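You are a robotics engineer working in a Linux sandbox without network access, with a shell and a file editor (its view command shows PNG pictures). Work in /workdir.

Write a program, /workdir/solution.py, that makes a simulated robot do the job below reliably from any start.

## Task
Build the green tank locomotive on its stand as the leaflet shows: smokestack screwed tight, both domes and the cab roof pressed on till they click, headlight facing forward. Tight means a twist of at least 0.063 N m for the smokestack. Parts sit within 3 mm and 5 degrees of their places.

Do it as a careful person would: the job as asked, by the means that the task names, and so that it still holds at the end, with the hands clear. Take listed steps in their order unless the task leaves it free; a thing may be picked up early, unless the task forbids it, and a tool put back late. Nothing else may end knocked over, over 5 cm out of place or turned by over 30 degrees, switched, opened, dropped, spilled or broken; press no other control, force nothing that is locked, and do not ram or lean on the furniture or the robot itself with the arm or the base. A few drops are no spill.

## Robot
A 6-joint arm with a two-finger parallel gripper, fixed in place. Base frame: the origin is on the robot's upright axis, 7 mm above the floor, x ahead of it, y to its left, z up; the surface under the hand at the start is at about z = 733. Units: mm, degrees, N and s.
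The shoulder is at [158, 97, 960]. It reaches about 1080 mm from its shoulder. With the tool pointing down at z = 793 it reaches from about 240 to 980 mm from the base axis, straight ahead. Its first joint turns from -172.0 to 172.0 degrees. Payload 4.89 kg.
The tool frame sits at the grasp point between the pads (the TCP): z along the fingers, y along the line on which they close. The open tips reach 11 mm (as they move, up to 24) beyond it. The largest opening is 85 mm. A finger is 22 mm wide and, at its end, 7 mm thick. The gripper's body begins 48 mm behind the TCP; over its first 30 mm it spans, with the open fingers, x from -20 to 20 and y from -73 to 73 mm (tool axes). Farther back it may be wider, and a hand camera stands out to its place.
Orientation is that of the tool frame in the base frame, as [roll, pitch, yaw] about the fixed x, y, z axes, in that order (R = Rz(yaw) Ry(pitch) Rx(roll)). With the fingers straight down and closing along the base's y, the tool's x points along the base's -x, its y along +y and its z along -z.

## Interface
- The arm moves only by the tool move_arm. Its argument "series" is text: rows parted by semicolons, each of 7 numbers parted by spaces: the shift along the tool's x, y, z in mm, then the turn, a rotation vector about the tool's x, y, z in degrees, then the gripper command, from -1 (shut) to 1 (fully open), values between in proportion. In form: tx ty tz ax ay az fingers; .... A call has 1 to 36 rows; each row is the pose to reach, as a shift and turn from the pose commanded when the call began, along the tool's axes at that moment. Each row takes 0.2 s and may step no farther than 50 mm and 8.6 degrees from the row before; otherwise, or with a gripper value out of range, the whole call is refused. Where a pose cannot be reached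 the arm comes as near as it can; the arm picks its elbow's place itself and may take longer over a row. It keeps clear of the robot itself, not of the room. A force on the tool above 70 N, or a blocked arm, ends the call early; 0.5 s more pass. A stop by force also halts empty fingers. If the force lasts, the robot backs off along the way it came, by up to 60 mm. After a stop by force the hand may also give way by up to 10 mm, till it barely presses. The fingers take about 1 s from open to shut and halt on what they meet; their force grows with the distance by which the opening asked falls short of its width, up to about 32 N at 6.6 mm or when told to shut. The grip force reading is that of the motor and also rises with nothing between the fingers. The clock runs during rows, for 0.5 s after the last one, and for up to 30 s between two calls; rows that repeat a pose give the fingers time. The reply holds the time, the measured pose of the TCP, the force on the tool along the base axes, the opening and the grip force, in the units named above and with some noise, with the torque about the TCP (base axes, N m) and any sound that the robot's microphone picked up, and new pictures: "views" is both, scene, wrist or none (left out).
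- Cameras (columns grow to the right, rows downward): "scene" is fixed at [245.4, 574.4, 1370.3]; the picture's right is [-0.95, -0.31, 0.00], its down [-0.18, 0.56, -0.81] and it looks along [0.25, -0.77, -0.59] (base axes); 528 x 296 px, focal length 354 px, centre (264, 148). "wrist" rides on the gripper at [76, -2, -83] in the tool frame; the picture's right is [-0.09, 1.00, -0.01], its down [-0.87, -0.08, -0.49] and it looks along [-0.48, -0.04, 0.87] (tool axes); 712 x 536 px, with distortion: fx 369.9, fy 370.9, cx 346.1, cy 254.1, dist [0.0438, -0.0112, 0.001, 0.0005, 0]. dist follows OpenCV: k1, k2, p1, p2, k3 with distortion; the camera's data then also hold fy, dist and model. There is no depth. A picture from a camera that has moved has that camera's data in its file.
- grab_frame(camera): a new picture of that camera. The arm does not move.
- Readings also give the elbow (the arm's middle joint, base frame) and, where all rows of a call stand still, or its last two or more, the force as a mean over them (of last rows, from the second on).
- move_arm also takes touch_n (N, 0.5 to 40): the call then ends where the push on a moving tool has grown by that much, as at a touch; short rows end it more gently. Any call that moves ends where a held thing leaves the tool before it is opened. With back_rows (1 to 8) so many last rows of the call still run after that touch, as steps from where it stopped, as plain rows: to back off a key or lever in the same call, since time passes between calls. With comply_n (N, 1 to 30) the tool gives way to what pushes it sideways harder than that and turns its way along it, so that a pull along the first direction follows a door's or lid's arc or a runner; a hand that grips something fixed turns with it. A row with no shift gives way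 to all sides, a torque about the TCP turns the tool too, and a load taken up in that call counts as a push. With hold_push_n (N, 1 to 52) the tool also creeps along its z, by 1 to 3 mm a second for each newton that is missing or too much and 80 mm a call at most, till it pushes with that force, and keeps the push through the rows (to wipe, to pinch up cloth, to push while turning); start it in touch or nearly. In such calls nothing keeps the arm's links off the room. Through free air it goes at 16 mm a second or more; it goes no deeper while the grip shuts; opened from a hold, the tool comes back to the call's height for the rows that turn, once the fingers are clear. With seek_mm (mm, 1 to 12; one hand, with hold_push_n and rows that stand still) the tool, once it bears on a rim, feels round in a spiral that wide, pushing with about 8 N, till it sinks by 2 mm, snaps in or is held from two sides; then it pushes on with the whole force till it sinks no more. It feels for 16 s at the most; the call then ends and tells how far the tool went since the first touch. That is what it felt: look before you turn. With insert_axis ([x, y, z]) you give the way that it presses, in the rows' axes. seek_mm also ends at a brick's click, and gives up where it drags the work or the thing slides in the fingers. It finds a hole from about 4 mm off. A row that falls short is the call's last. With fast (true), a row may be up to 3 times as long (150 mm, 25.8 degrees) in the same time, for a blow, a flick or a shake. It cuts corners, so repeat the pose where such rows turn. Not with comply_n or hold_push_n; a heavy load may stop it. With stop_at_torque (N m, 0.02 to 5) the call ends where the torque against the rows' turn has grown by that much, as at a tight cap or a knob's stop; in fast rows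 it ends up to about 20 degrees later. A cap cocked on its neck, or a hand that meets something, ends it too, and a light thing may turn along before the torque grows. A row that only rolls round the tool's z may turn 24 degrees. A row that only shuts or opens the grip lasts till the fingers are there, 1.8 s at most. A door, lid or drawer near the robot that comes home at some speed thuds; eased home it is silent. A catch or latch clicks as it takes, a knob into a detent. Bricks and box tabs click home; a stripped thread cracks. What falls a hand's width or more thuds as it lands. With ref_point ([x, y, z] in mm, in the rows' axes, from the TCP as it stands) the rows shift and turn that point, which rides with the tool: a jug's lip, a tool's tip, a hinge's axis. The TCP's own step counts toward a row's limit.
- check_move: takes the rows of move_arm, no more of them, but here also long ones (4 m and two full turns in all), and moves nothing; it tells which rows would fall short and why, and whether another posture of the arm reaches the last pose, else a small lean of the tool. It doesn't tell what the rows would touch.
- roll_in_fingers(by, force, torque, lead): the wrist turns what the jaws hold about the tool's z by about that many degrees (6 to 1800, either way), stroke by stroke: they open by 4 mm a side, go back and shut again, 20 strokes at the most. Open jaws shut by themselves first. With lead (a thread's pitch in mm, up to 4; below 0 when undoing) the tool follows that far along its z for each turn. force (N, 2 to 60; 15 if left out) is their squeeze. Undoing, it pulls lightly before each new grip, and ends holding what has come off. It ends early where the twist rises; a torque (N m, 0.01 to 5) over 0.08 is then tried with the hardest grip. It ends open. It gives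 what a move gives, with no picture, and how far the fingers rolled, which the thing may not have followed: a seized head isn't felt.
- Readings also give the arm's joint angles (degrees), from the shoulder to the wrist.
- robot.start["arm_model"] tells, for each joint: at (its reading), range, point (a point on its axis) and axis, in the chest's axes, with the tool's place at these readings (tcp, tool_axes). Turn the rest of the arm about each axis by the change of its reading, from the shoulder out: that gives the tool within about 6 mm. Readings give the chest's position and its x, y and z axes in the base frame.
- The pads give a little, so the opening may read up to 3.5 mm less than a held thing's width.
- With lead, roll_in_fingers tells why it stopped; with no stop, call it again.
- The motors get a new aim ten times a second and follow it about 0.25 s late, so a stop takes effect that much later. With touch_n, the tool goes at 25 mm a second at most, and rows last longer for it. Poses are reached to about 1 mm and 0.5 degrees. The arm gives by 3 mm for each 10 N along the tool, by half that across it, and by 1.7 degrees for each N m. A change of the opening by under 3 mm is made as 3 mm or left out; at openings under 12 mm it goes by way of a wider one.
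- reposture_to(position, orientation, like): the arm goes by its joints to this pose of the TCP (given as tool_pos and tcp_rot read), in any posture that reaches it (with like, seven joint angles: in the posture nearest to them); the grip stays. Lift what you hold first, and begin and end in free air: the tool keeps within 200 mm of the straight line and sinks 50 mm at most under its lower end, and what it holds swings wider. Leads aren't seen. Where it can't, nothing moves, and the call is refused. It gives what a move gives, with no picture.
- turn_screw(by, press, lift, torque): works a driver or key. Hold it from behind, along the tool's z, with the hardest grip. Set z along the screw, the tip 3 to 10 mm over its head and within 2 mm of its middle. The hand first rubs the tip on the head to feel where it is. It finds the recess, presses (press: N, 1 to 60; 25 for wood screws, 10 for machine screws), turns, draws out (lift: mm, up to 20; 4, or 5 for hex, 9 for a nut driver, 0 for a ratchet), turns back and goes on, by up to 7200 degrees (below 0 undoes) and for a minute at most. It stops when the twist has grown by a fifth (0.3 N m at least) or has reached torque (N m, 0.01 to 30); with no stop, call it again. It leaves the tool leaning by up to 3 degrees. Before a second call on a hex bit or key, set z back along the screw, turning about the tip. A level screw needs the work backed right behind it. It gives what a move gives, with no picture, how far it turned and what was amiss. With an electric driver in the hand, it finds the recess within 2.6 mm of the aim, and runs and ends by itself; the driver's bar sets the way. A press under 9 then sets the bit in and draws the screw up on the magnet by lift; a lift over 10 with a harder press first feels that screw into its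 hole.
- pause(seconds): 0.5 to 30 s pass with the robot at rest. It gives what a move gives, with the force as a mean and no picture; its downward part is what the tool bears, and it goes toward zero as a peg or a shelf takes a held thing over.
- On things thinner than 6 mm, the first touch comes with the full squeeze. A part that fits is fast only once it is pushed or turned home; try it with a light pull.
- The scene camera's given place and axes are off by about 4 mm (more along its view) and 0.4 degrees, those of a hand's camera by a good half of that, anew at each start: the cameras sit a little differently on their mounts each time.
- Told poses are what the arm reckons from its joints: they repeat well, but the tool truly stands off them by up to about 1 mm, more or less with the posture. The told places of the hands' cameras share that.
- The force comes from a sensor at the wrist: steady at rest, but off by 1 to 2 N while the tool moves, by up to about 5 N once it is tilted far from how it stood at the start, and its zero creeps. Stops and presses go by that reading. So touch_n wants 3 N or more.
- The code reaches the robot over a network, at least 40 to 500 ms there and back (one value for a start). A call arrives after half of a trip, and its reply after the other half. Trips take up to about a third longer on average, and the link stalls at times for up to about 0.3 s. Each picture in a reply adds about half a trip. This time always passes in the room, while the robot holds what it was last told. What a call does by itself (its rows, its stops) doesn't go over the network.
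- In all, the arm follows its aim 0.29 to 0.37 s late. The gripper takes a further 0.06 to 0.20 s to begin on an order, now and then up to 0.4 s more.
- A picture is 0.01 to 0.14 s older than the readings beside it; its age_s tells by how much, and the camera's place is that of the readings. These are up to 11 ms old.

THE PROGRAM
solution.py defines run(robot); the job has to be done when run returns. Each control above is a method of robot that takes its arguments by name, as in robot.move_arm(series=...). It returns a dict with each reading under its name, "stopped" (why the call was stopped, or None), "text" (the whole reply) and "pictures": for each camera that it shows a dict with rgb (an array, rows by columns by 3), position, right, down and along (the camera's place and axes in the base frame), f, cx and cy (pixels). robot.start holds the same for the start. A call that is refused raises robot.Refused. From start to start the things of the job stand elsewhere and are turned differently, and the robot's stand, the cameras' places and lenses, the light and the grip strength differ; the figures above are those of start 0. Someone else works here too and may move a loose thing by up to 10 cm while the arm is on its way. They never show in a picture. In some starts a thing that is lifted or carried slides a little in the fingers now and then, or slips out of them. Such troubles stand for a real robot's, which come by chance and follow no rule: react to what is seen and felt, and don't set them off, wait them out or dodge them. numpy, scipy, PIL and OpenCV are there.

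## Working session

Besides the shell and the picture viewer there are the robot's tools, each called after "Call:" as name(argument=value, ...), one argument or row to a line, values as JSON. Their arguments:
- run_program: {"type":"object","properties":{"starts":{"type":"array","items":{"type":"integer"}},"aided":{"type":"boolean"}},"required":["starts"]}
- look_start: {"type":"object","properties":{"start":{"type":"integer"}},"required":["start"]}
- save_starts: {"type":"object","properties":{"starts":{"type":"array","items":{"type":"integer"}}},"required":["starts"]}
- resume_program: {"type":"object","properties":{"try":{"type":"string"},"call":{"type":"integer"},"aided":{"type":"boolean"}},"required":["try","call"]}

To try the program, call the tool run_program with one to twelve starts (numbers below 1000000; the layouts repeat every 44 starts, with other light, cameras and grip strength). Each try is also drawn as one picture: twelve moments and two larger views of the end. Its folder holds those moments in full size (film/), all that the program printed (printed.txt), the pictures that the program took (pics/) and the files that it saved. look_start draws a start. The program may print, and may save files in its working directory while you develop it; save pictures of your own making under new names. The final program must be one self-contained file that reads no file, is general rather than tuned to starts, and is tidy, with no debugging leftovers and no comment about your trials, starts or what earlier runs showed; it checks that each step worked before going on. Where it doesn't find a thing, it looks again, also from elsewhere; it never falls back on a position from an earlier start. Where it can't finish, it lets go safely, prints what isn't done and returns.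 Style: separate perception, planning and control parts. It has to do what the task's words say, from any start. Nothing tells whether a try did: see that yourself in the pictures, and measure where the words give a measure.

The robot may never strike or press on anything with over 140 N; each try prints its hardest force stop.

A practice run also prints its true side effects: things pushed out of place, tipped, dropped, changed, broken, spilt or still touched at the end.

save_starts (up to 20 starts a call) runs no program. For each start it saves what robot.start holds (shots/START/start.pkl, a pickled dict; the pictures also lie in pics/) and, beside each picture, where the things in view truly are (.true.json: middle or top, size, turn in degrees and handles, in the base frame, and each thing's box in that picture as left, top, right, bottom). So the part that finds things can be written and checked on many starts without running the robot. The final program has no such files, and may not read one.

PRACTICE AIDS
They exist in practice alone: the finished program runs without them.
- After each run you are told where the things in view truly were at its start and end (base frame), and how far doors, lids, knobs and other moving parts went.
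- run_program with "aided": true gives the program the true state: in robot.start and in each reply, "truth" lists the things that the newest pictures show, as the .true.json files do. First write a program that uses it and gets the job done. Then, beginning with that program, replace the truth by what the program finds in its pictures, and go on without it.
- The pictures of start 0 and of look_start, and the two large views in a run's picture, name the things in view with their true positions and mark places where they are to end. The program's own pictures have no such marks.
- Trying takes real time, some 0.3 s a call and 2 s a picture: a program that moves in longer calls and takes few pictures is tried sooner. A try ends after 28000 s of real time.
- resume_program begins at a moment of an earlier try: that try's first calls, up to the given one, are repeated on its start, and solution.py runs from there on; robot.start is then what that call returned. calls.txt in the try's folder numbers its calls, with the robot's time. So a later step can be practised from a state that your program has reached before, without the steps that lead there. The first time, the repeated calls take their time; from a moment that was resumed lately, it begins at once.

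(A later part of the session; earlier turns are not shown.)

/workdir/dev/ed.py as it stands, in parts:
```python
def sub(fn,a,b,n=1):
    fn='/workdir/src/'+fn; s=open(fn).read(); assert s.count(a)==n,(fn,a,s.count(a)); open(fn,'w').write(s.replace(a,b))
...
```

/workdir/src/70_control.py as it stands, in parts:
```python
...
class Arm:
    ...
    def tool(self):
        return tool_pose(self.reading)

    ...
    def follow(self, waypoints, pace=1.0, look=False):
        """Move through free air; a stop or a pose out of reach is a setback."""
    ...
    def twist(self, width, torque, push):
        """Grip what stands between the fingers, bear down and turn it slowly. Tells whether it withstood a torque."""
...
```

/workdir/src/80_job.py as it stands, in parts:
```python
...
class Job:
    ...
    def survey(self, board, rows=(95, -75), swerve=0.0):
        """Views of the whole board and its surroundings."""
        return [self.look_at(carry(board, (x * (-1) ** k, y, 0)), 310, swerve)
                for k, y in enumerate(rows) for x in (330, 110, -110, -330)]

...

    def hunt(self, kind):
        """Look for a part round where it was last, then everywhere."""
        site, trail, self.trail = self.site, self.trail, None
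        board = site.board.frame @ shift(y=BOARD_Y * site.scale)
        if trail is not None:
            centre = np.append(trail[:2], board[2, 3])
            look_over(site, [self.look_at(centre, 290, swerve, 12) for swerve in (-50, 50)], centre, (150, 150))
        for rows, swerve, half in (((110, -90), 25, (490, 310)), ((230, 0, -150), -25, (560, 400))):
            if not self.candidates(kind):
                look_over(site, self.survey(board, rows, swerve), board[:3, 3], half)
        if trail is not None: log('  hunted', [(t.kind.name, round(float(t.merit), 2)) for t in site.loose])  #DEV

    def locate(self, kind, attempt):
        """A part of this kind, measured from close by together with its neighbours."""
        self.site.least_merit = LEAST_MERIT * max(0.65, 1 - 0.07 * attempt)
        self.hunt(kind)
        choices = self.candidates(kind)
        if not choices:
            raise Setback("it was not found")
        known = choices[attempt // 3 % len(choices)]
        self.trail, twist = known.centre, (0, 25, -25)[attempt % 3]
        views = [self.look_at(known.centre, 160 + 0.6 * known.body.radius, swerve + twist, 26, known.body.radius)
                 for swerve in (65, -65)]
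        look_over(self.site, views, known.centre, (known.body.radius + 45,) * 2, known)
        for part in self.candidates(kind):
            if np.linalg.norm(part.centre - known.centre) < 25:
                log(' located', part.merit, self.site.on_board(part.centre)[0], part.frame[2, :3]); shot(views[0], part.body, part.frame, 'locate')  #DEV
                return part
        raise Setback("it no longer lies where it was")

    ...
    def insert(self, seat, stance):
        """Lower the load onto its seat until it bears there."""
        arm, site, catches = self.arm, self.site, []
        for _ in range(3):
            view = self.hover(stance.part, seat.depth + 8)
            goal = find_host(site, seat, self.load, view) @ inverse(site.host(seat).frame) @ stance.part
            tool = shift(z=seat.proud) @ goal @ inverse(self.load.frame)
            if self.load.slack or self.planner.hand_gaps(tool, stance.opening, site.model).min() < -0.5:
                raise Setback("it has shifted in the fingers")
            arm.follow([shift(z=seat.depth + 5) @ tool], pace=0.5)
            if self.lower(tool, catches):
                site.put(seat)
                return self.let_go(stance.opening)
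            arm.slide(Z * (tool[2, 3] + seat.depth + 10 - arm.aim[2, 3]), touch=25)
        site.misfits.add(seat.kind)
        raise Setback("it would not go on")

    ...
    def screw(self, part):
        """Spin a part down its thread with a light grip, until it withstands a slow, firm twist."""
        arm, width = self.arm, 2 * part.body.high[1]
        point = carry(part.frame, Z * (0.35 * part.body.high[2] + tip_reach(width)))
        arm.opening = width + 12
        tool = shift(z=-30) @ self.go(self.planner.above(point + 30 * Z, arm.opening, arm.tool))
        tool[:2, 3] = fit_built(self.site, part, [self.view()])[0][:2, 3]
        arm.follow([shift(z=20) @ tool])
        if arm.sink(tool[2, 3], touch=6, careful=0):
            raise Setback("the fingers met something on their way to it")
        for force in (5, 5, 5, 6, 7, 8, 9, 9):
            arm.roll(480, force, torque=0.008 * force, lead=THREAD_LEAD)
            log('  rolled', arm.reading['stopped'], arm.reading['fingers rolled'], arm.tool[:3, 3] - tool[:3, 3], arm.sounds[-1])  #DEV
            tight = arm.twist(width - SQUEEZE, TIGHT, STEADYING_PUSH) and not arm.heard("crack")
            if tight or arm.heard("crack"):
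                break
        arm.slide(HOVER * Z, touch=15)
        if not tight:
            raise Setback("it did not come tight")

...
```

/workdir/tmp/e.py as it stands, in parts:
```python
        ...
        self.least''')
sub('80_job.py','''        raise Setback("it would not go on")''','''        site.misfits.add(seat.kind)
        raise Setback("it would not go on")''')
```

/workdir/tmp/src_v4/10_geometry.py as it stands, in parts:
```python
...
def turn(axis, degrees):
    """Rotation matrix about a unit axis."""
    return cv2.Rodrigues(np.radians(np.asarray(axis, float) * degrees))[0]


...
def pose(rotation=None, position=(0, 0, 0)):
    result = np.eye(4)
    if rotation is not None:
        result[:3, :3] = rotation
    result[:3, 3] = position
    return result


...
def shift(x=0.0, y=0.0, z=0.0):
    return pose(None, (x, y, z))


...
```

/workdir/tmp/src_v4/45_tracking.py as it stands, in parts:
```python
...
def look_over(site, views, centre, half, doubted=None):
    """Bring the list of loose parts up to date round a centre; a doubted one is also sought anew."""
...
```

```bash
cd /workdir/dev && python - <<'E'
from ed import sub
sub('80_job.py','site.model).min() < -0.5:','site.model).min() < -2:')
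sub('80_job.py','''            tight = arm.twist(''','''            arm.follow([pose(arm.aim[:3, :3], tool[:3, 3])])
            tight = arm.twist(''')
sub('80_job.py','''    def hunt(self, kind):
        """Look for a part round where it was last, then everywhere."""''','''    def hunt(self, kind, attempt):
        """Look for a part round where it was last, then everywhere, and from other places at each attempt."""''')
sub('80_job.py','''                look_over(site, self.survey(board, rows, swerve), board[:3, 3], half)''','''                aside = shift(*turn(Z, 140 * attempt) @ X * min(40, 20 * attempt), )
                look_over(site, self.survey(board @ aside, rows, swerve * (-1) ** attempt), board[:3, 3], half)'''.replace('attempt), )','attempt))'))
sub('80_job.py','self.hunt(kind)','self.hunt(kind, attempt)')
E
cat ../src/50_kinematics.py
```

```text
# ======================================================================================
# Planning: the arm's kinematics
# ======================================================================================

class Kinematics:
    """Closed-form inverse kinematics for the elbow-up posture, from the robot's arm model."""

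    POST = -106.0       # the first joint's angle at which the forearm meets the post on the robot's pedestal

    def __init__(self, start):
        model = start["arm_model"]
        point, axis = np.array(model["point"]), np.array(model["axis"])
        side, tcp = axis[1], np.array(model["tcp"])

        def planar(v):
            return float(np.linalg.norm(v - (v @ side) * side))

        self.origin = point[0] + start["chest position"]
        self.upper, self.fore = planar(point[3] - point[1]), planar(point[4] - point[3])
        self.offset = float((point[5] - point[0]) @ side)
        self.fore_offset = float((point[4] - point[0]) @ side)
        self.link = abs(float((tcp - point[5]) @ axis[5]))
        self.hand = float((tcp - point[5]) @ axis[6])
        self.low, self.high = np.array(model["range"]).T

    def wrist_axes(self, position, along):
        """Wrist centre, first joint, the arm plane's normal and the last link's direction."""
        centre = position - self.hand * along
        x, y = (centre - self.origin)[:2]
        first = math.atan2(y, x) - math.asin(min(1.0, self.offset / max(math.hypot(x, y), 1.0)))
        side = np.array([-math.sin(first), math.cos(first), 0.0])
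        link = np.array([-along[2] * side[1], along[2] * side[0],
                         along[0] * side[1] - along[1] * side[0]])
        return centre, first, side, link / max(math.sqrt(link @ link), 1e-9)

    def solve(self, tool):
        """Joint angles and the centres of the wrist's housings; None if out of reach."""
        along = tool[:3, 2]
        centre, first, side, link = self.wrist_axes(tool[:3, 3], along)
        out = np.array([side[1], -side[0], 0.0])
        knuckle = centre - self.link * link
        u, z = (knuckle - self.origin) @ out, knuckle[2] - self.origin[2]
        cosine = (u * u + z * z - self.upper ** 2 - self.fore ** 2) / (2 * self.upper * self.fore)
        if abs(cosine) >= 1:
            return None
        elbow = math.acos(cosine)
        shoulder = math.atan2(u, z) - math.atan2(self.fore * math.sin(elbow),
                                                 self.upper + self.fore * cosine)
        pitch = math.atan2(-link[2], link @ out)
        joints = np.degrees([first, shoulder, 0.0, elbow, shoulder + elbow - pitch,
                             math.acos(along @ side),
                             math.atan2(tool[:3, 1] @ link, -tool[:3, 0] @ link)])
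        forearm_end = knuckle - (self.offset - self.fore_offset) * side
        return joints, np.array([centre, knuckle, forearm_end])

    def roll(self, tool):
        """The last joint's angle at a pose."""
        link = self.wrist_axes(tool[:3, 3], tool[:3, 2])[3]
        return math.degrees(math.atan2(tool[:3, 1] @ link, -tool[:3, 0] @ link))

    def reaches(self, tool, spare=5.0):
        """Whether a pose lies well within the joints' ranges, away from stretch and fold."""
        solution = self.solve(tool)
        if solution is None:
            return False
        joints = solution[0]
        moving = self.high > self.low
        inside = (joints > self.low + spare) & (joints < self.high - spare)
        return bool(inside[moving].all() and joints[0] > self.POST + spare / 2 and 12 < joints[3] < 155
                    and joints[4] < 208 and 25 < joints[5] < 155)

    def between(self, a, b, share):
        """A pose on the straight way from a to b that keeps the last joint within its range."""
        position = a[:3, 3] + share * (b[:3, 3] - a[:3, 3])
        along = unit(a[:3, 2] + share * (b[:3, 2] - a[:3, 2]))
        roll = self.roll(a) + share * (self.roll(b) - self.roll(a))
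        x = turn(along, roll) @ -self.wrist_axes(position, along)[3]
        return pose(np.column_stack([x, np.cross(along, x), along]), position)
```

```bash
cd /workdir; cat tmp/t34.txt | tail -30; ls /tmp/bash_jobs.1000/8fa576cde591; cat /tmp/bash_jobs.1000/8fa576cde591/rc 2>/dev/null; wc -l src/*.py
```

```text
136 43 boiler NONE never [-397.  -92.   20.] 133 [-0.02 -0.27  0.96] 2
632 14 boiler NONE never [-412.  122.   20.] -115 [-0.11  0.    0.99] 1
1471 26 headlight rough never [-362. -117.   -1.] 47 [ 0. -0.  1.] 5
1967 26 headlight rough never [-411.  -83.   -1.] -141 [-0.  0.  1.] 5
2735 43 headlight rough never [-232.  215.   -1.] -55 [-0.  0.  1.] 9
3087 39 headlight rough never [-135. -115.   -1.] -153 [ 0. -0.  1.] 18
pid
stderr
stdout
waiter
    13 src/00_head.py
   227 src/10_geometry.py
   245 src/20_kit.py
    33 src/25_hand.py
   254 src/30_perception.py
   275 src/35_site.py
   270 src/40_parts.py
   173 src/45_tracking.py
    78 src/50_kinematics.py
   322 src/55_planning.py
   154 src/70_control.py
   476 src/80_job.py
  2520 total
```

```bash
cd /workdir; cat src/00_head.py src/10_geometry.py src/20_kit.py src/25_hand.py
```

```text
"""Build the tank locomotive on its stand, step by step as the leaflet shows."""

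import contextlib
import itertools
import math
from dataclasses import dataclass, field, replace
from functools import cache, cached_property

import cv2
import numpy as np
from scipy.optimize import linprog
from scipy.spatial import ConvexHull, cKDTree
from scipy.spatial.transform import Rotation
# ======================================================================================
# Geometry: poses and bodies made of convex solids (mm, degrees)
# ======================================================================================

X, Y, Z = AXES = np.eye(3)


def unit(v):
    v = np.asarray(v, float)
    return v / np.maximum(np.linalg.norm(v, axis=-1, keepdims=True), 1e-12)


def turn(axis, degrees):
    """Rotation matrix about a unit axis."""
    return cv2.Rodrigues(np.radians(np.asarray(axis, float) * degrees))[0]


def turn_vector(rotation):
    return Rotation.from_matrix(rotation).as_rotvec(degrees=True)


def pose(rotation=None, position=(0, 0, 0)):
    result = np.eye(4)
    if rotation is not None:
        result[:3, :3] = rotation
    result[:3, 3] = position
    return result


def poses(positions, turn_vectors):
    result = np.tile(np.eye(4), (len(positions), 1, 1))
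    result[:, :3, :3] = Rotation.from_rotvec(turn_vectors, degrees=True).as_matrix()
    result[:, :3, 3] = positions
    return result


def shift(x=0.0, y=0.0, z=0.0):
    return pose(None, (x, y, z))


def turned(axis, degrees):
    return pose(turn(axis, degrees))


def inverse(frame):
    return pose(frame[:3, :3].T, -frame[:3, :3].T @ frame[:3, 3])


def carry(frame, points):
    """Points of a frame (or of each of several), in the coordinates that the frame is given in."""
    origin = frame[:3, 3] if frame.ndim == 2 else frame[:, None, :3, 3]
    return np.asarray(points) @ frame[..., :3, :3].swapaxes(-1, -2) + origin


def angle_between(a, b):
    return float(np.degrees(np.arccos(np.clip(unit(a) @ unit(b), -1, 1))))


def swing(a, b):
    """The least rotation that takes direction a to direction b."""
    axis = np.cross(a, b)
    if np.linalg.norm(axis) < 1e-9:
        axis = np.cross(a, X if abs(unit(a)[0]) < 0.9 else Y)
    return turn(unit(axis), angle_between(a, b))


def gap(a, b):
    """Distance and angle between two poses."""
    cosine = (np.trace(a[:3, :3].T @ b[:3, :3]) - 1) / 2
    return (float(np.linalg.norm(a[:3, 3] - b[:3, 3])),
            float(np.degrees(np.arccos(np.clip(cosine, -1, 1)))))


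def nudged(frame, step, pivot):
    """A pose after a step: a shift, and a turn (radians) about a pivot."""
    rotation = cv2.Rodrigues(np.asarray(step[3:], float))[0]
    return pose(rotation @ frame[:3, :3], pivot + step[:3] + rotation @ (frame[:3, 3] - pivot))


def step_between(a, b, point=(0, 0, 0)):
    """The step that takes pose a to pose b, with one of their own points as the pivot."""
    return np.append(carry(b, point) - carry(a, point), np.radians(turn_vector(b[:3, :3] @ a[:3, :3].T)))


def grid(xs, ys, z):
    """Level points, in rows along x."""
    return np.stack([*np.meshgrid(xs, ys), np.full((len(ys), len(xs)), z)], axis=-1)


def ramp(value, zero, one):
    return np.clip((value - zero) / (one - zero), 0, 1)


def heading(v):
    return math.degrees(math.atan2(v[1], v[0]))


def climb(score, spread, rounds=10, count=100):
    """The numbers near zero that score best, and their score (the cross-entropy method)."""
    noise = np.random.default_rng(0).standard_normal((rounds, count, len(spread)))
    best = mean = np.zeros(len(spread))
    covariance = np.diag(np.square(spread))
    for draws in noise:
        trials = np.vstack([best, mean + draws @ np.linalg.cholesky(covariance).T])
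        scores = score(trials)
        elite = trials[np.argsort(-scores)[:count // 7]]
        covariance = 0.3 * covariance + 0.7 * (elite - mean).T @ (elite - mean) / len(elite)
        best, mean = elite[0], elite.mean(axis=0)
    return best, float(scores.max())


@dataclass
class Solid:
    """A convex piece. A smooth one shows its facets' edges only in its outline; trim bears no weight."""
    material: int
    corners: np.ndarray
    smooth: bool = False
    trim: bool = False


def span(middle, half):
    return middle - half, middle + half


def box(material, xs, ys, zs, bevel=None):
    """A box; bevel = (at low x, at high x, at both y, height) draws its top in."""
    xs, ys, zs = (span(0, v) if np.isscalar(v) else v for v in (xs, ys, zs))
    if bevel is None:
        return Solid(material, np.array(list(itertools.product(xs, ys, zs)), float))
    low, high, side, height = bevel
    lower = itertools.product(xs, ys, (zs[0], zs[1] - height))
    top = itertools.product((xs[0] + low, xs[1] - high), (ys[0] + side, ys[1] - side), zs[1:])
    return Solid(material, np.array([*lower, *top], float))


def lathe(material, axis, centre, profile, facets=24):
    """A turned solid along axis 0, 1 or 2; profile lists (place along the axis, radius)."""
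    angles = (np.arange(facets) + 0.5) * 2 * np.pi / facets
    circle = np.column_stack([np.cos(angles), np.sin(angles)]) * (1 + (np.pi / facets) ** 2 / 4)
    rings = [np.insert(circle * radius + centre, axis, at, axis=1) for at, radius in profile]
    return Solid(material, np.vstack(rings), smooth=True)


def rod(material, axis, centre, ends, radius, facets=24):
    return lathe(material, axis, centre, [(at, radius) for at in ends], facets)


def mirrored(axis, *solids):
    """The solids together with their mirror images."""
    flip = 1 - 2 * AXES[axis]
    return [*solids, *(replace(s, corners=s.corners * flip) for s in solids)]


class Body:
    """A rigid thing: a union of convex solids, with points sampled along their edges."""

    def __init__(self, solids, scale=1.0, spacing=2.0):
        self.solids = [replace(s, corners=s.corners * scale) for s in solids]
        self.corners = np.vstack([s.corners for s in self.solids])
        self.bears = np.concatenate([[not s.trim] * len(s.corners) for s in self.solids])
        self.low, self.high = self.corners.min(axis=0), self.corners.max(axis=0)
        self.centre = (self.low + self.high) / 2
        self.radius = float(np.linalg.norm(self.corners - self.centre, axis=1).max())
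        self.spacing = spacing
        self.hulls = [ConvexHull(s.corners) for s in self.solids]
        self.planes = [np.unique(h.equations.round(6), axis=0).astype(np.float32) for h in self.hulls]
        self.bounds = np.array([(s.corners.min(axis=0), s.corners.max(axis=0)) for s in self.solids])

    @cached_property
    def edges(self):
        """Edge samples: end corners, share of the way, length, both faces' normals, sharpness."""
        samples, first = [], 0
        for solid, hull in zip(self.solids, self.hulls):
            normals = hull.equations[:, :3]
            for face, k in np.argwhere(hull.neighbors > np.arange(len(normals))[:, None]):
                a, b = normals[face], normals[hull.neighbors[face, k]]
                i, j = np.delete(hull.simplices[face], k) + first
                length = np.linalg.norm(self.corners[i] - self.corners[j])
                if a @ b > 0.9999 or length < 0.7:
                    continue
                count = math.ceil(length / self.spacing)
                sharp = a @ b < (0.7 if solid.smooth else 0.95)
                samples += [((i, j), (n + 0.5) / count, length / count, (a, b), sharp)
                            for n in range(count)]
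            first += len(solid.corners)
        return [np.array(column) for column in zip(*samples)]

    def cast(self, origins, directions):
        """Depth, material (-1 where nothing is hit) and surface normal for each ray."""
        directions = np.asarray(directions, np.float32)
        origins = np.broadcast_to(np.asarray(origins, np.float32), directions.shape)
        depth = np.full(len(directions), np.inf, np.float32)
        material, normal = np.full(len(directions), -1), np.zeros_like(directions)
        enter, leave = -np.inf, np.inf
        bounds = self.bounds.astype(np.float32)
        for k in range(3):
            rate = 1 / (directions[:, k] + np.float32(1e-12))
            a, b = ((bounds[:, side, k, None] - origins[:, k]) * rate for side in (0, 1))
            enter, leave = np.maximum(enter, np.minimum(a, b)), np.minimum(leave, np.maximum(a, b))
        for solid, planes, near in zip(self.solids, self.planes, enter <= leave):
            rays = np.flatnonzero(near)
            if not len(rays):
                continue
            slope = planes[:, :3] @ directions[rays].T + np.float32(1e-12)
            meet = -(planes[:, :3] @ origins[rays].T + planes[:, 3:]) / slope
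            front = np.where(slope < 0, meet, -np.inf)
            hit = front.max(axis=0)
            good = (hit < np.where(slope > 0, meet, np.inf).min(axis=0)) & (hit > 0) & (hit < depth[rays])
            rays = rays[good]
            depth[rays], material[rays] = hit[good], solid.material
            normal[rays] = planes[front[:, good].argmax(axis=0), :3]
        return depth, material, normal

    @cached_property
    def wire(self):
        """A thin set of points along the edges that bear, for collision checks."""
        ends, share = (column[self.bears[self.edges[0][:, 0]]] for column in self.edges[:2])
        points = self.corners[ends[:, 0]] * (1 - share[:, None]) + self.corners[ends[:, 1]] * share[:, None]
        return points[np.unique(np.floor(points / self.spacing), axis=0, return_index=True)[1]]

    def lowest(self, frames):
        """The height of the body's underside in a frame, or in each of several."""
        return carry(frames, self.corners[self.bears])[..., 2].min(axis=-1)

    def distance(self, points):
        """A lower bound of each point's distance from the body, negative inside."""
        return np.min([(p[:, :3] @ points.T + p[:, 3:]).max(axis=0) for p in self.planes], axis=0)
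# ======================================================================================
# The kit: shapes, grips and the leaflet's steps (nominal sizes; x forward, z up)
# ======================================================================================

GREEN, BLACK, BRASS, RED, STEEL, GREY, COPPER, SPOKES, COAL, BROWN, MAT, PLY, PAPER = range(13)

AXLES, MOTOR_X, NOTCH_X, REAR_PEG_X, FRONT_PEG_X = (-32, 4, 40), -14, 71, -57, 52
TANK_X, TANK_Y, BUNKER_X = -2, 23.5, -87
STEAM_X, SAND_X, STACK_X, LAMP_X, BOILER_TOP = -34, 2, 38, 56, 37.7
BOARD_HALF, BOARD_Y, BOARD_THICKNESS, BOARD_RIM = (400, 155), 50, 9.2, 4
CHOCK_XS, CHOCK_YS = (154, 174, 216, 236, 278, 298), (-82, -38)
LEAFLET_HALF, LEAFLET_HEIGHT, LEAFLET_SLOPE = 210, 297, 62.5


def stand_solids():
    """The stand with the frame on it; its origin lies on the kit's board."""
    half, floor, top, end, slot, pocket = 13.85, 29, 48, 91.3, 2.85, 8.2

    def block(start, stop, leads=(2, 2)):
        return box(BLACK, (start, stop), half, (floor, top), (*leads, 2, 3))

    rear, middle, front = AXLES
    return [
        box(BROWN, 118, 38, (1.5, 10)), box(BLACK, end, half, (22, floor)),
        block(-end, rear - slot, (0, 2)), block(rear + slot, MOTOR_X - pocket),
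        block(MOTOR_X + pocket, middle - slot), block(middle + slot, front - slot),
        block(front + slot, NOTCH_X - 10, (2, 0)), block(NOTCH_X + 10, end, (2, 0)),
        box(BLACK, span(MOTOR_X, pocket), pocket, (floor, 36.4)),
        box(BLACK, span(NOTCH_X, 10), half, (floor, 36)),
        box(BRASS, span(REAR_PEG_X, 8), 5, (top, 59), (1.2, 1.2, 1.2, 2)),
        box(BRASS, span(FRONT_PEG_X, 3.5), 5, (top, 59), (1.2, 1.2, 1.2, 2)),
        *mirrored(1, box(STEEL, 116, span(17.1, 0.9), (14, 16.7)),
                  box(BLACK, span(MOTOR_X, pocket + 1), (pocket, half), (floor, top), (0, 0, 2, 3)))]


def board_solids():
    """The kit's board; its origin lies under the stand."""
    return [box(MAT, BOARD_HALF[0], span(BOARD_Y, BOARD_HALF[1]), (-BOARD_THICKNESS, 0))]


def chock_solids():
    """The wooden strips that show on the board."""
    return [box(PLY, span(x, 4), CHOCK_YS, (0, 5)) for x in CHOCK_XS]


def socket(material, xs, ys):
    """The dark mouth of a hole in a part's underside."""
    return replace(box(material, xs, ys, (-0.1, 0)), trim=True)


def brass_cap(ends, radius):
    return replace(rod(BRASS, 2, (0, 0), ends, radius, 16), trim=True)


def wheelset_solids():
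    """Its origin lies in the middle of the axle."""
    return [rod(STEEL, 1, (0, 0), (-14.5, 14.5), 2.4, 16), *mirrored(
        1, rod(STEEL, 1, (0, 0), (14.5, 15.2), 15.2, 32), rod(STEEL, 1, (0, 0), (15.2, 19), 13.9, 32),
        rod(BLACK, 1, (0, 0), (14.4, 14.5), 11.7), rod(SPOKES, 1, (0, 0), (19, 19.1), 11.7))]


def motor_solids():
    return [box(BLACK, 8, 8, (1.2, 12)), box(BLACK, 6.8, 6.8, (0, 1.2)),
            rod(STEEL, 2, (0, 0), (12, 30), 7.75), rod(BRASS, 2, (0, 0), (30, 35), 6.3)]


def cylinder_solids():
    return [box(BLACK, 9.6, 15, (10, 20)), *mirrored(
        1, box(BLACK, 9.2, (15, 26.2), (9.3, 18.2)), rod(GREEN, 0, (22.2, 6.6), (-9.8, 9.8), 5.8),
        rod(BRASS, 0, (22.2, 6.6), (-10.1, 10.1), 5, 16))]


def running_board_solids():
    half, end, beam, plate, rib, lead = 29, 98, 94.2, (12, 16), (16, 22), (1, 1, 1, 1.6)
    holes = [(span(REAR_PEG_X, 8.3), 5.3), (span(MOTOR_X, 8.7), 8.7), (span(FRONT_PEG_X, 3.8), 5.3)]
    stops = [-end, *(x for xs, _ in holes for x in xs), end]
    return [
        *(box(BLACK, stops[k:k + 2], half, plate) for k in range(0, 8, 2)),
        *mirrored(1, *(box(BLACK, xs, (y, half), plate) for xs, y in holes),
                  box(RED, beam, (half - 1.5, half), (8.4, 12)),
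                  box(BRASS, span(TANK_X, 12), span(TANK_Y, 2.2), rib, lead)),
        *mirrored(0, box(RED, (beam, end), half, (0, 12)), box(BLACK, (end, 105.7), 2.8, (4, 8.4))),
        box(BRASS, span(BUNKER_X, 2.8), 10, rib, lead)]


def tank_solids():
    line = 0.45
    return [box(GREEN, 28, 5.5, (0, 26.8)), brass_cap((26.8, 29.3), 3.4), socket(BLACK, 12.3, 2.5),
            *(box(BRASS, 24.8, 5.52, span(z, line)) for z in (3.25, 23.8)),
            *mirrored(0, box(BRASS, span(24.8, line), 5.52, (3.25, 23.8)))]


def boiler_solids():
    axis, radius, back, smokebox, front, top = (0, 20), 16.6, -63, 32, 60, BOILER_TOP
    peg = [(top, 3), (43.3, 3), (44.5, 2)]
    return [
        rod(GREEN, 0, axis, (back, smokebox), radius, 32), box(GREEN, (back, -29), radius, (0, 20)),
        rod(BLACK, 0, axis, (smokebox, front), 17, 32),
        *(rod(BRASS, 0, axis, span(x, 0.6), 16.8, 32) for x in (-28, -12, 16, 31.2)),
        box(BLACK, (19, 33), 10, (0, 8)), box(BLACK, (36, 54), 11, (0, 8)),
        rod(BRASS, 2, (STEAM_X, 0), (31, top), 10), lathe(BRASS, 2, (STEAM_X, 0), peg, 16),
        rod(GREEN, 2, (SAND_X, 0), (32, top), 8.5), lathe(BRASS, 2, (SAND_X, 0), peg, 16),
        rod(BLACK, 2, (STACK_X, 0), (33, top), 8),
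        lathe(STEEL, 2, (STACK_X, 0), [(top, 2), (44.8, 2), (46, 1)], 12),
        box(BLACK, span(LAMP_X, 6), 6, (34, top)),
        box(BRASS, span(LAMP_X, 2.4), 2.4, (top, 43.9), (0.7, 0.7, 0.7, 1.2))]


def cab_solids():
    x, y, wall, walls, porthole = 19, 28, 2.5, (4, 46), (19, 38)
    return [
        *mirrored(0, box(BLACK, (8.3, x), y, (0, 4)), box(GREEN, (x - wall, x), y, walls), *mirrored(
            1, rod(BRASS, 0, porthole, (x, x + 0.1), 4.8, 16),
            rod(BLACK, 0, porthole, (x, x + 0.2), 3.8, 16))),
        *mirrored(1, box(BLACK, 8.3, (5.3, y), (0, 4)), box(GREEN, x - wall, (y - wall, y), walls),
                  box(BRASS, 12, (y, y + 0.1), (27, 42)), box(BLACK, 10.8, (y, y + 0.2), (28.2, 40.8)))]


def bunker_solids():
    return [box(GREEN, 9.5, 26, (0, 23.8)), box(COAL, 6, 23, (23.8, 24.4)), socket(BLACK, 3.1, 10.3)]


def stack_solids():
    return [lathe(BLACK, 2, (0, 0), [(0, 7.6), (2.5, 7)]), rod(BLACK, 2, (0, 0), (2.5, 20.3), 7),
            rod(COPPER, 2, (0, 0), (20.3, 23.3), 8.3), rod(BLACK, 2, (0, 0), (23.3, 23.4), 5.3)]


def dome_solids(material, radius, shoulder, height):
    cap = [(shoulder + (height - shoulder) * math.sin(a), radius * math.cos(a))
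           for a in np.radians([0, 18, 36, 54, 70, 84])]
    return [lathe(material, 2, (0, 0), [(0, radius + 0.5), *cap])]


def headlight_solids():
    return [box(RED, 6, 6, (0, 13.7)), brass_cap((13.7, 16.6), 2.1), socket(SPOKES, 2.6, 2.6),
            rod(BRASS, 0, (0, 7.9), (6, 7.8), 4.8), rod(STEEL, 0, (0, 7.9), (7.8, 8.1), 4.1, 16)]


def roof_solids():
    x, y, under, eave, crown = 21, 29.5, 5, 9.8, 15
    arch = [(v * y, eave + (crown - eave) * (1 - v * v)) for v in np.linspace(-1, 1, 13)]
    section = [(-y, under), (y, under), *arch]
    return [Solid(GREY, np.array([(end, *yz) for end in (-x, x) for yz in section]), smooth=True),
            box(GREY, 16.4, 25.4, (0, under)), box(GREY, 6, 6, (crown - 0.2, crown + 0.9))]


@dataclass(frozen=True)
class Grip:
    """Where the pads may take a part: the axis they close along, and the box that lies between them."""
    axis: int
    centre: tuple
    half: tuple
    cost: float = 0.0
    ledge: tuple = None     # a step in the part's width, on which it would pivot if the pads caught it
    roll: float = 0.0       # degrees by which the grip is turned round the part's length


@dataclass(frozen=True, eq=False)
class Kind:
    """A kind of part. rests lists which of its directions may point up, the usual one first."""
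    name: str
    solids: list
    turns: int              # how many headings look and fit alike
    rests: tuple
    grips: tuple
    spin: int = None        # the axis about which it is round


def alike(kind):
    """The turns of a part that leave it looking and fitting the same."""
    spins = np.arange(0, 360, 15) if kind.spin == 1 else [0]
    return np.array([turned(Z, 360 * k / kind.turns) @ turned(Y, spin)
                     for k in range(kind.turns) for spin in spins])


WHEELSET = Kind("wheelset", wheelset_solids(), 2, (Z, Y), spin=1, grips=(
    Grip(1, (0, 0, 1), (7, 19, 7)), *(Grip(0, (0, y, 0), (14.6, 2, 0), 10) for y in (16.7, -16.7))))
MOTOR = Kind("motor", motor_solids(), 4, (Z, X, -Z), (
    Grip(1, (0, 0, 23.5), (0, 7.8, 6.5)), Grip(1, (0, 0, 8), (6, 8, 4), 4), Grip(2, (0, 0, 17.5), (4, 4, 17.5), 4)))
CYLINDERS = Kind("cylinder block", cylinder_solids(), 2, (Z, X, -Z), (
    Grip(1, (0, 0, 6.6), (8, 28.5, 0)), Grip(1, (0, 0, 14.5), (8, 26.4, 3.5), 5),
    *(Grip(0, (0, y, 15), (9.6, 8, 4), 4 + abs(y) / 6) for y in (0, 15, -15))))
RUNNING_BOARD = Kind("running board", running_board_solids(), 1, (Z, -Z, Y, -Y), tuple(
    Grip(1, (x, 0, 12), (9, 29, 4), 0.06 * abs(x)) for x in (0, 15, -15, 30, -30, 45, -45)))
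TANK = Kind("side tank", tank_solids(), 2, (Z, Y, -Z, X), (
    *(Grip(1, (x, 0, 20), (9, 5.5, 6), 0.1 * abs(x)) for x in (0, 8, -8, 16, -16)),
    Grip(0, (0, 0, 18), (28, 5, 7), 1), *(Grip(2, (x, 0, 13.4), (9, 4, 13.4), 5) for x in (17, -17))))
BOILER = Kind("boiler", boiler_solids(), 1, (Z, Y, -Y), (
    *(Grip(1, (x, 0, 20), (9, 16.8, 0), 0.06 * abs(x), ledge=(32, 0, 20)) for x in (0, 8, 13, 16, -12, 48)),
    *(Grip(1, (-15, 0, 20), (9, 17.3, 0), 10, roll=roll) for roll in (61, -61))))
CAB = Kind("cab", cab_solids(), 2, (Z, X, Y, -Z), (
    Grip(1, (0, 0, 35.5), (9, 28, 8.5)), Grip(0, (0, 0, 35.5), (19, 9, 8.5), 3),
    Grip(1, (0, 0, 13), (9, 28, 9), 6), Grip(0, (0, 0, 13), (19, 9, 9), 6)))
BUNKER = Kind("coal bunker", bunker_solids(), 2, (Z, X, -Z, Y), (
    Grip(1, (0, 0, 17.5), (7, 26, 5.5)), Grip(1, (0, 0, 7), (7, 26, 5.5), 4), Grip(2, (0, 0, 13), (7, 9, 13), 6),
    *(Grip(0, (0, y, 16.5), (9.5, 9, 6.5), 3 + abs(y) / 12) for y in (0, 12, -12))))
STACK = Kind("smokestack", stack_solids(), 24, (X, Z, -Z), spin=2, grips=(
    Grip(1, (0, 0, 16.5), (0, 8, 5.5)), Grip(1, (0, 0, 7), (0, 7.3, 5.5), 3), Grip(2, (0, 0, 11.6), (4, 4, 11.6), 4)))
SAND_DOME = Kind("sand dome", dome_solids(GREEN, 7.8, 9, 15.2), 24, (Z, X, -Z), spin=2, grips=(
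    Grip(1, (0, 0, 6.5), (0, 8, 2.5)),))
STEAM_DOME = Kind("steam dome", dome_solids(BRASS, 9.4, 12.4, 19.3), 24, (Z, X, -Z), spin=2, grips=(
    Grip(1, (0, 0, 8.2), (0, 9.5, 3.8)),))
HEADLIGHT = Kind("headlight", headlight_solids(), 1, (Z, Y, -Y, X, -X, -Z), (
    Grip(1, (0, 0, 9), (5, 6, 4)), Grip(1, (0, 0, 4.5), (5, 6, 4), 4), Grip(0, (1, 0, 8), (7, 3, 3), 6),
    Grip(2, (0, 0, 6.85), (5, 5, 6.85), 6)))
ROOF = Kind("cab roof", roof_solids(), 2, (Z, -Z, X), (
    Grip(0, (0, 0, 9), (21, 9, 4)), *(Grip(1, (x, 0, 7), (9, 29.5, 2), 2 + abs(x) / 3) for x in (0, 12, -12))))

LARGEST_FIRST = (RUNNING_BOARD, BOILER, CAB, BUNKER, TANK, CYLINDERS, WHEELSET, ROOF, MOTOR, STACK,
                 STEAM_DOME, SAND_DOME, HEADLIGHT)


@dataclass(frozen=True, eq=False)
class Seat:
    """Where a part belongs on its host (the stand, if none), how deep it slips on, what holds it."""
    step: int
    name: str
    kind: Kind
    host: Kind
    place: tuple
    depth: float
    fastening: str = None

    @property
    def proud(self):
        """How far the part stands above its place until it is fastened."""
        return {None: 0.0, "click": 1.3, "thread": 2.3}[self.fastening]


LEAFLET = (
    *(Seat(2, f"{which} wheelset", WHEELSET, None, (x, 0, 31.3), 19)
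      for which, x in zip(("rear", "middle", "front"), AXLES)),
    Seat(3, "cylinder block", CYLINDERS, None, (NOTCH_X, 0, 26), 22),
    Seat(3, "motor", MOTOR, None, (MOTOR_X, 0, 36), 12),
    Seat(4, "running board", RUNNING_BOARD, None, (0, 0, 36), 23),
    Seat(5, "left side tank", TANK, RUNNING_BOARD, (TANK_X, TANK_Y, 16), 6),
    Seat(5, "right side tank", TANK, RUNNING_BOARD, (TANK_X, -TANK_Y, 16), 6),
    Seat(6, "boiler", BOILER, None, (26, 0, 52), 29),
    Seat(7, "cab", CAB, None, (REAR_PEG_X, 0, 52), 37),
    Seat(7, "coal bunker", BUNKER, RUNNING_BOARD, (BUNKER_X, 0, 16), 46),
    Seat(8, "smokestack", STACK, BOILER, (STACK_X, 0, BOILER_TOP), 9, "thread"),
    Seat(9, "sand dome", SAND_DOME, BOILER, (SAND_X, 0, BOILER_TOP), 7, "click"),
    Seat(9, "steam dome", STEAM_DOME, BOILER, (STEAM_X, 0, BOILER_TOP), 7, "click"),
    Seat(10, "cab roof", ROOF, CAB, (0, 0, 41), 5, "click"),
    Seat(10, "headlight", HEADLIGHT, BOILER, (LAMP_X, 0, BOILER_TOP), 7))
# ======================================================================================
# The hand's shape, in the tool's frame
# ======================================================================================

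FULL_OPENING = 85.0
PAD_HALF = 11.0
DOWN = np.diag([-1.0, 1.0, -1.0])


def tip_reach(opening):
    """How far the fingertips stand beyond the TCP; they swing forward as they close."""
    return math.sqrt(57.5 ** 2 - (opening / 2 - 5.7) ** 2) - 33.0


def hand_boxes(opening):
    """Low and high corners of boxes round the hand's half at y > 0, from the fingertip back."""
    y, tip = opening / 2, tip_reach(opening)
    return np.array([
        [(-PAD_HALF, y, tip - 38), (PAD_HALF, y + 8, tip)],
        [(-PAD_HALF, y, tip - 38), (PAD_HALF, y + 14, tip - 10)],
        [(-14, y + 6, tip - 45), (14, y + 24, tip - 25)],
        [(-20, y + 1, -64), (20, y + 32, tip - 38)],
        [(-20, max(0, y - 12), -64), (20, y + 32, tip - 48)],
        [(-20, 0, -96), (20, max(68, y + 32), -52)],
        [(-38, 0, -96), (38, 44, -76)],
        [(-44, 0, -230), (44, 44, -96)],
        [(38, 0, -135), (108, 34, -58)]])


def hand_body(opening):
    """As much of the hand as its own camera sees."""
    solids = [box(BLACK, *zip(low - 0.4, high + 0.4)) for low, high in hand_boxes(opening)[:-2]]
    return Body(mirrored(1, *solids))
```

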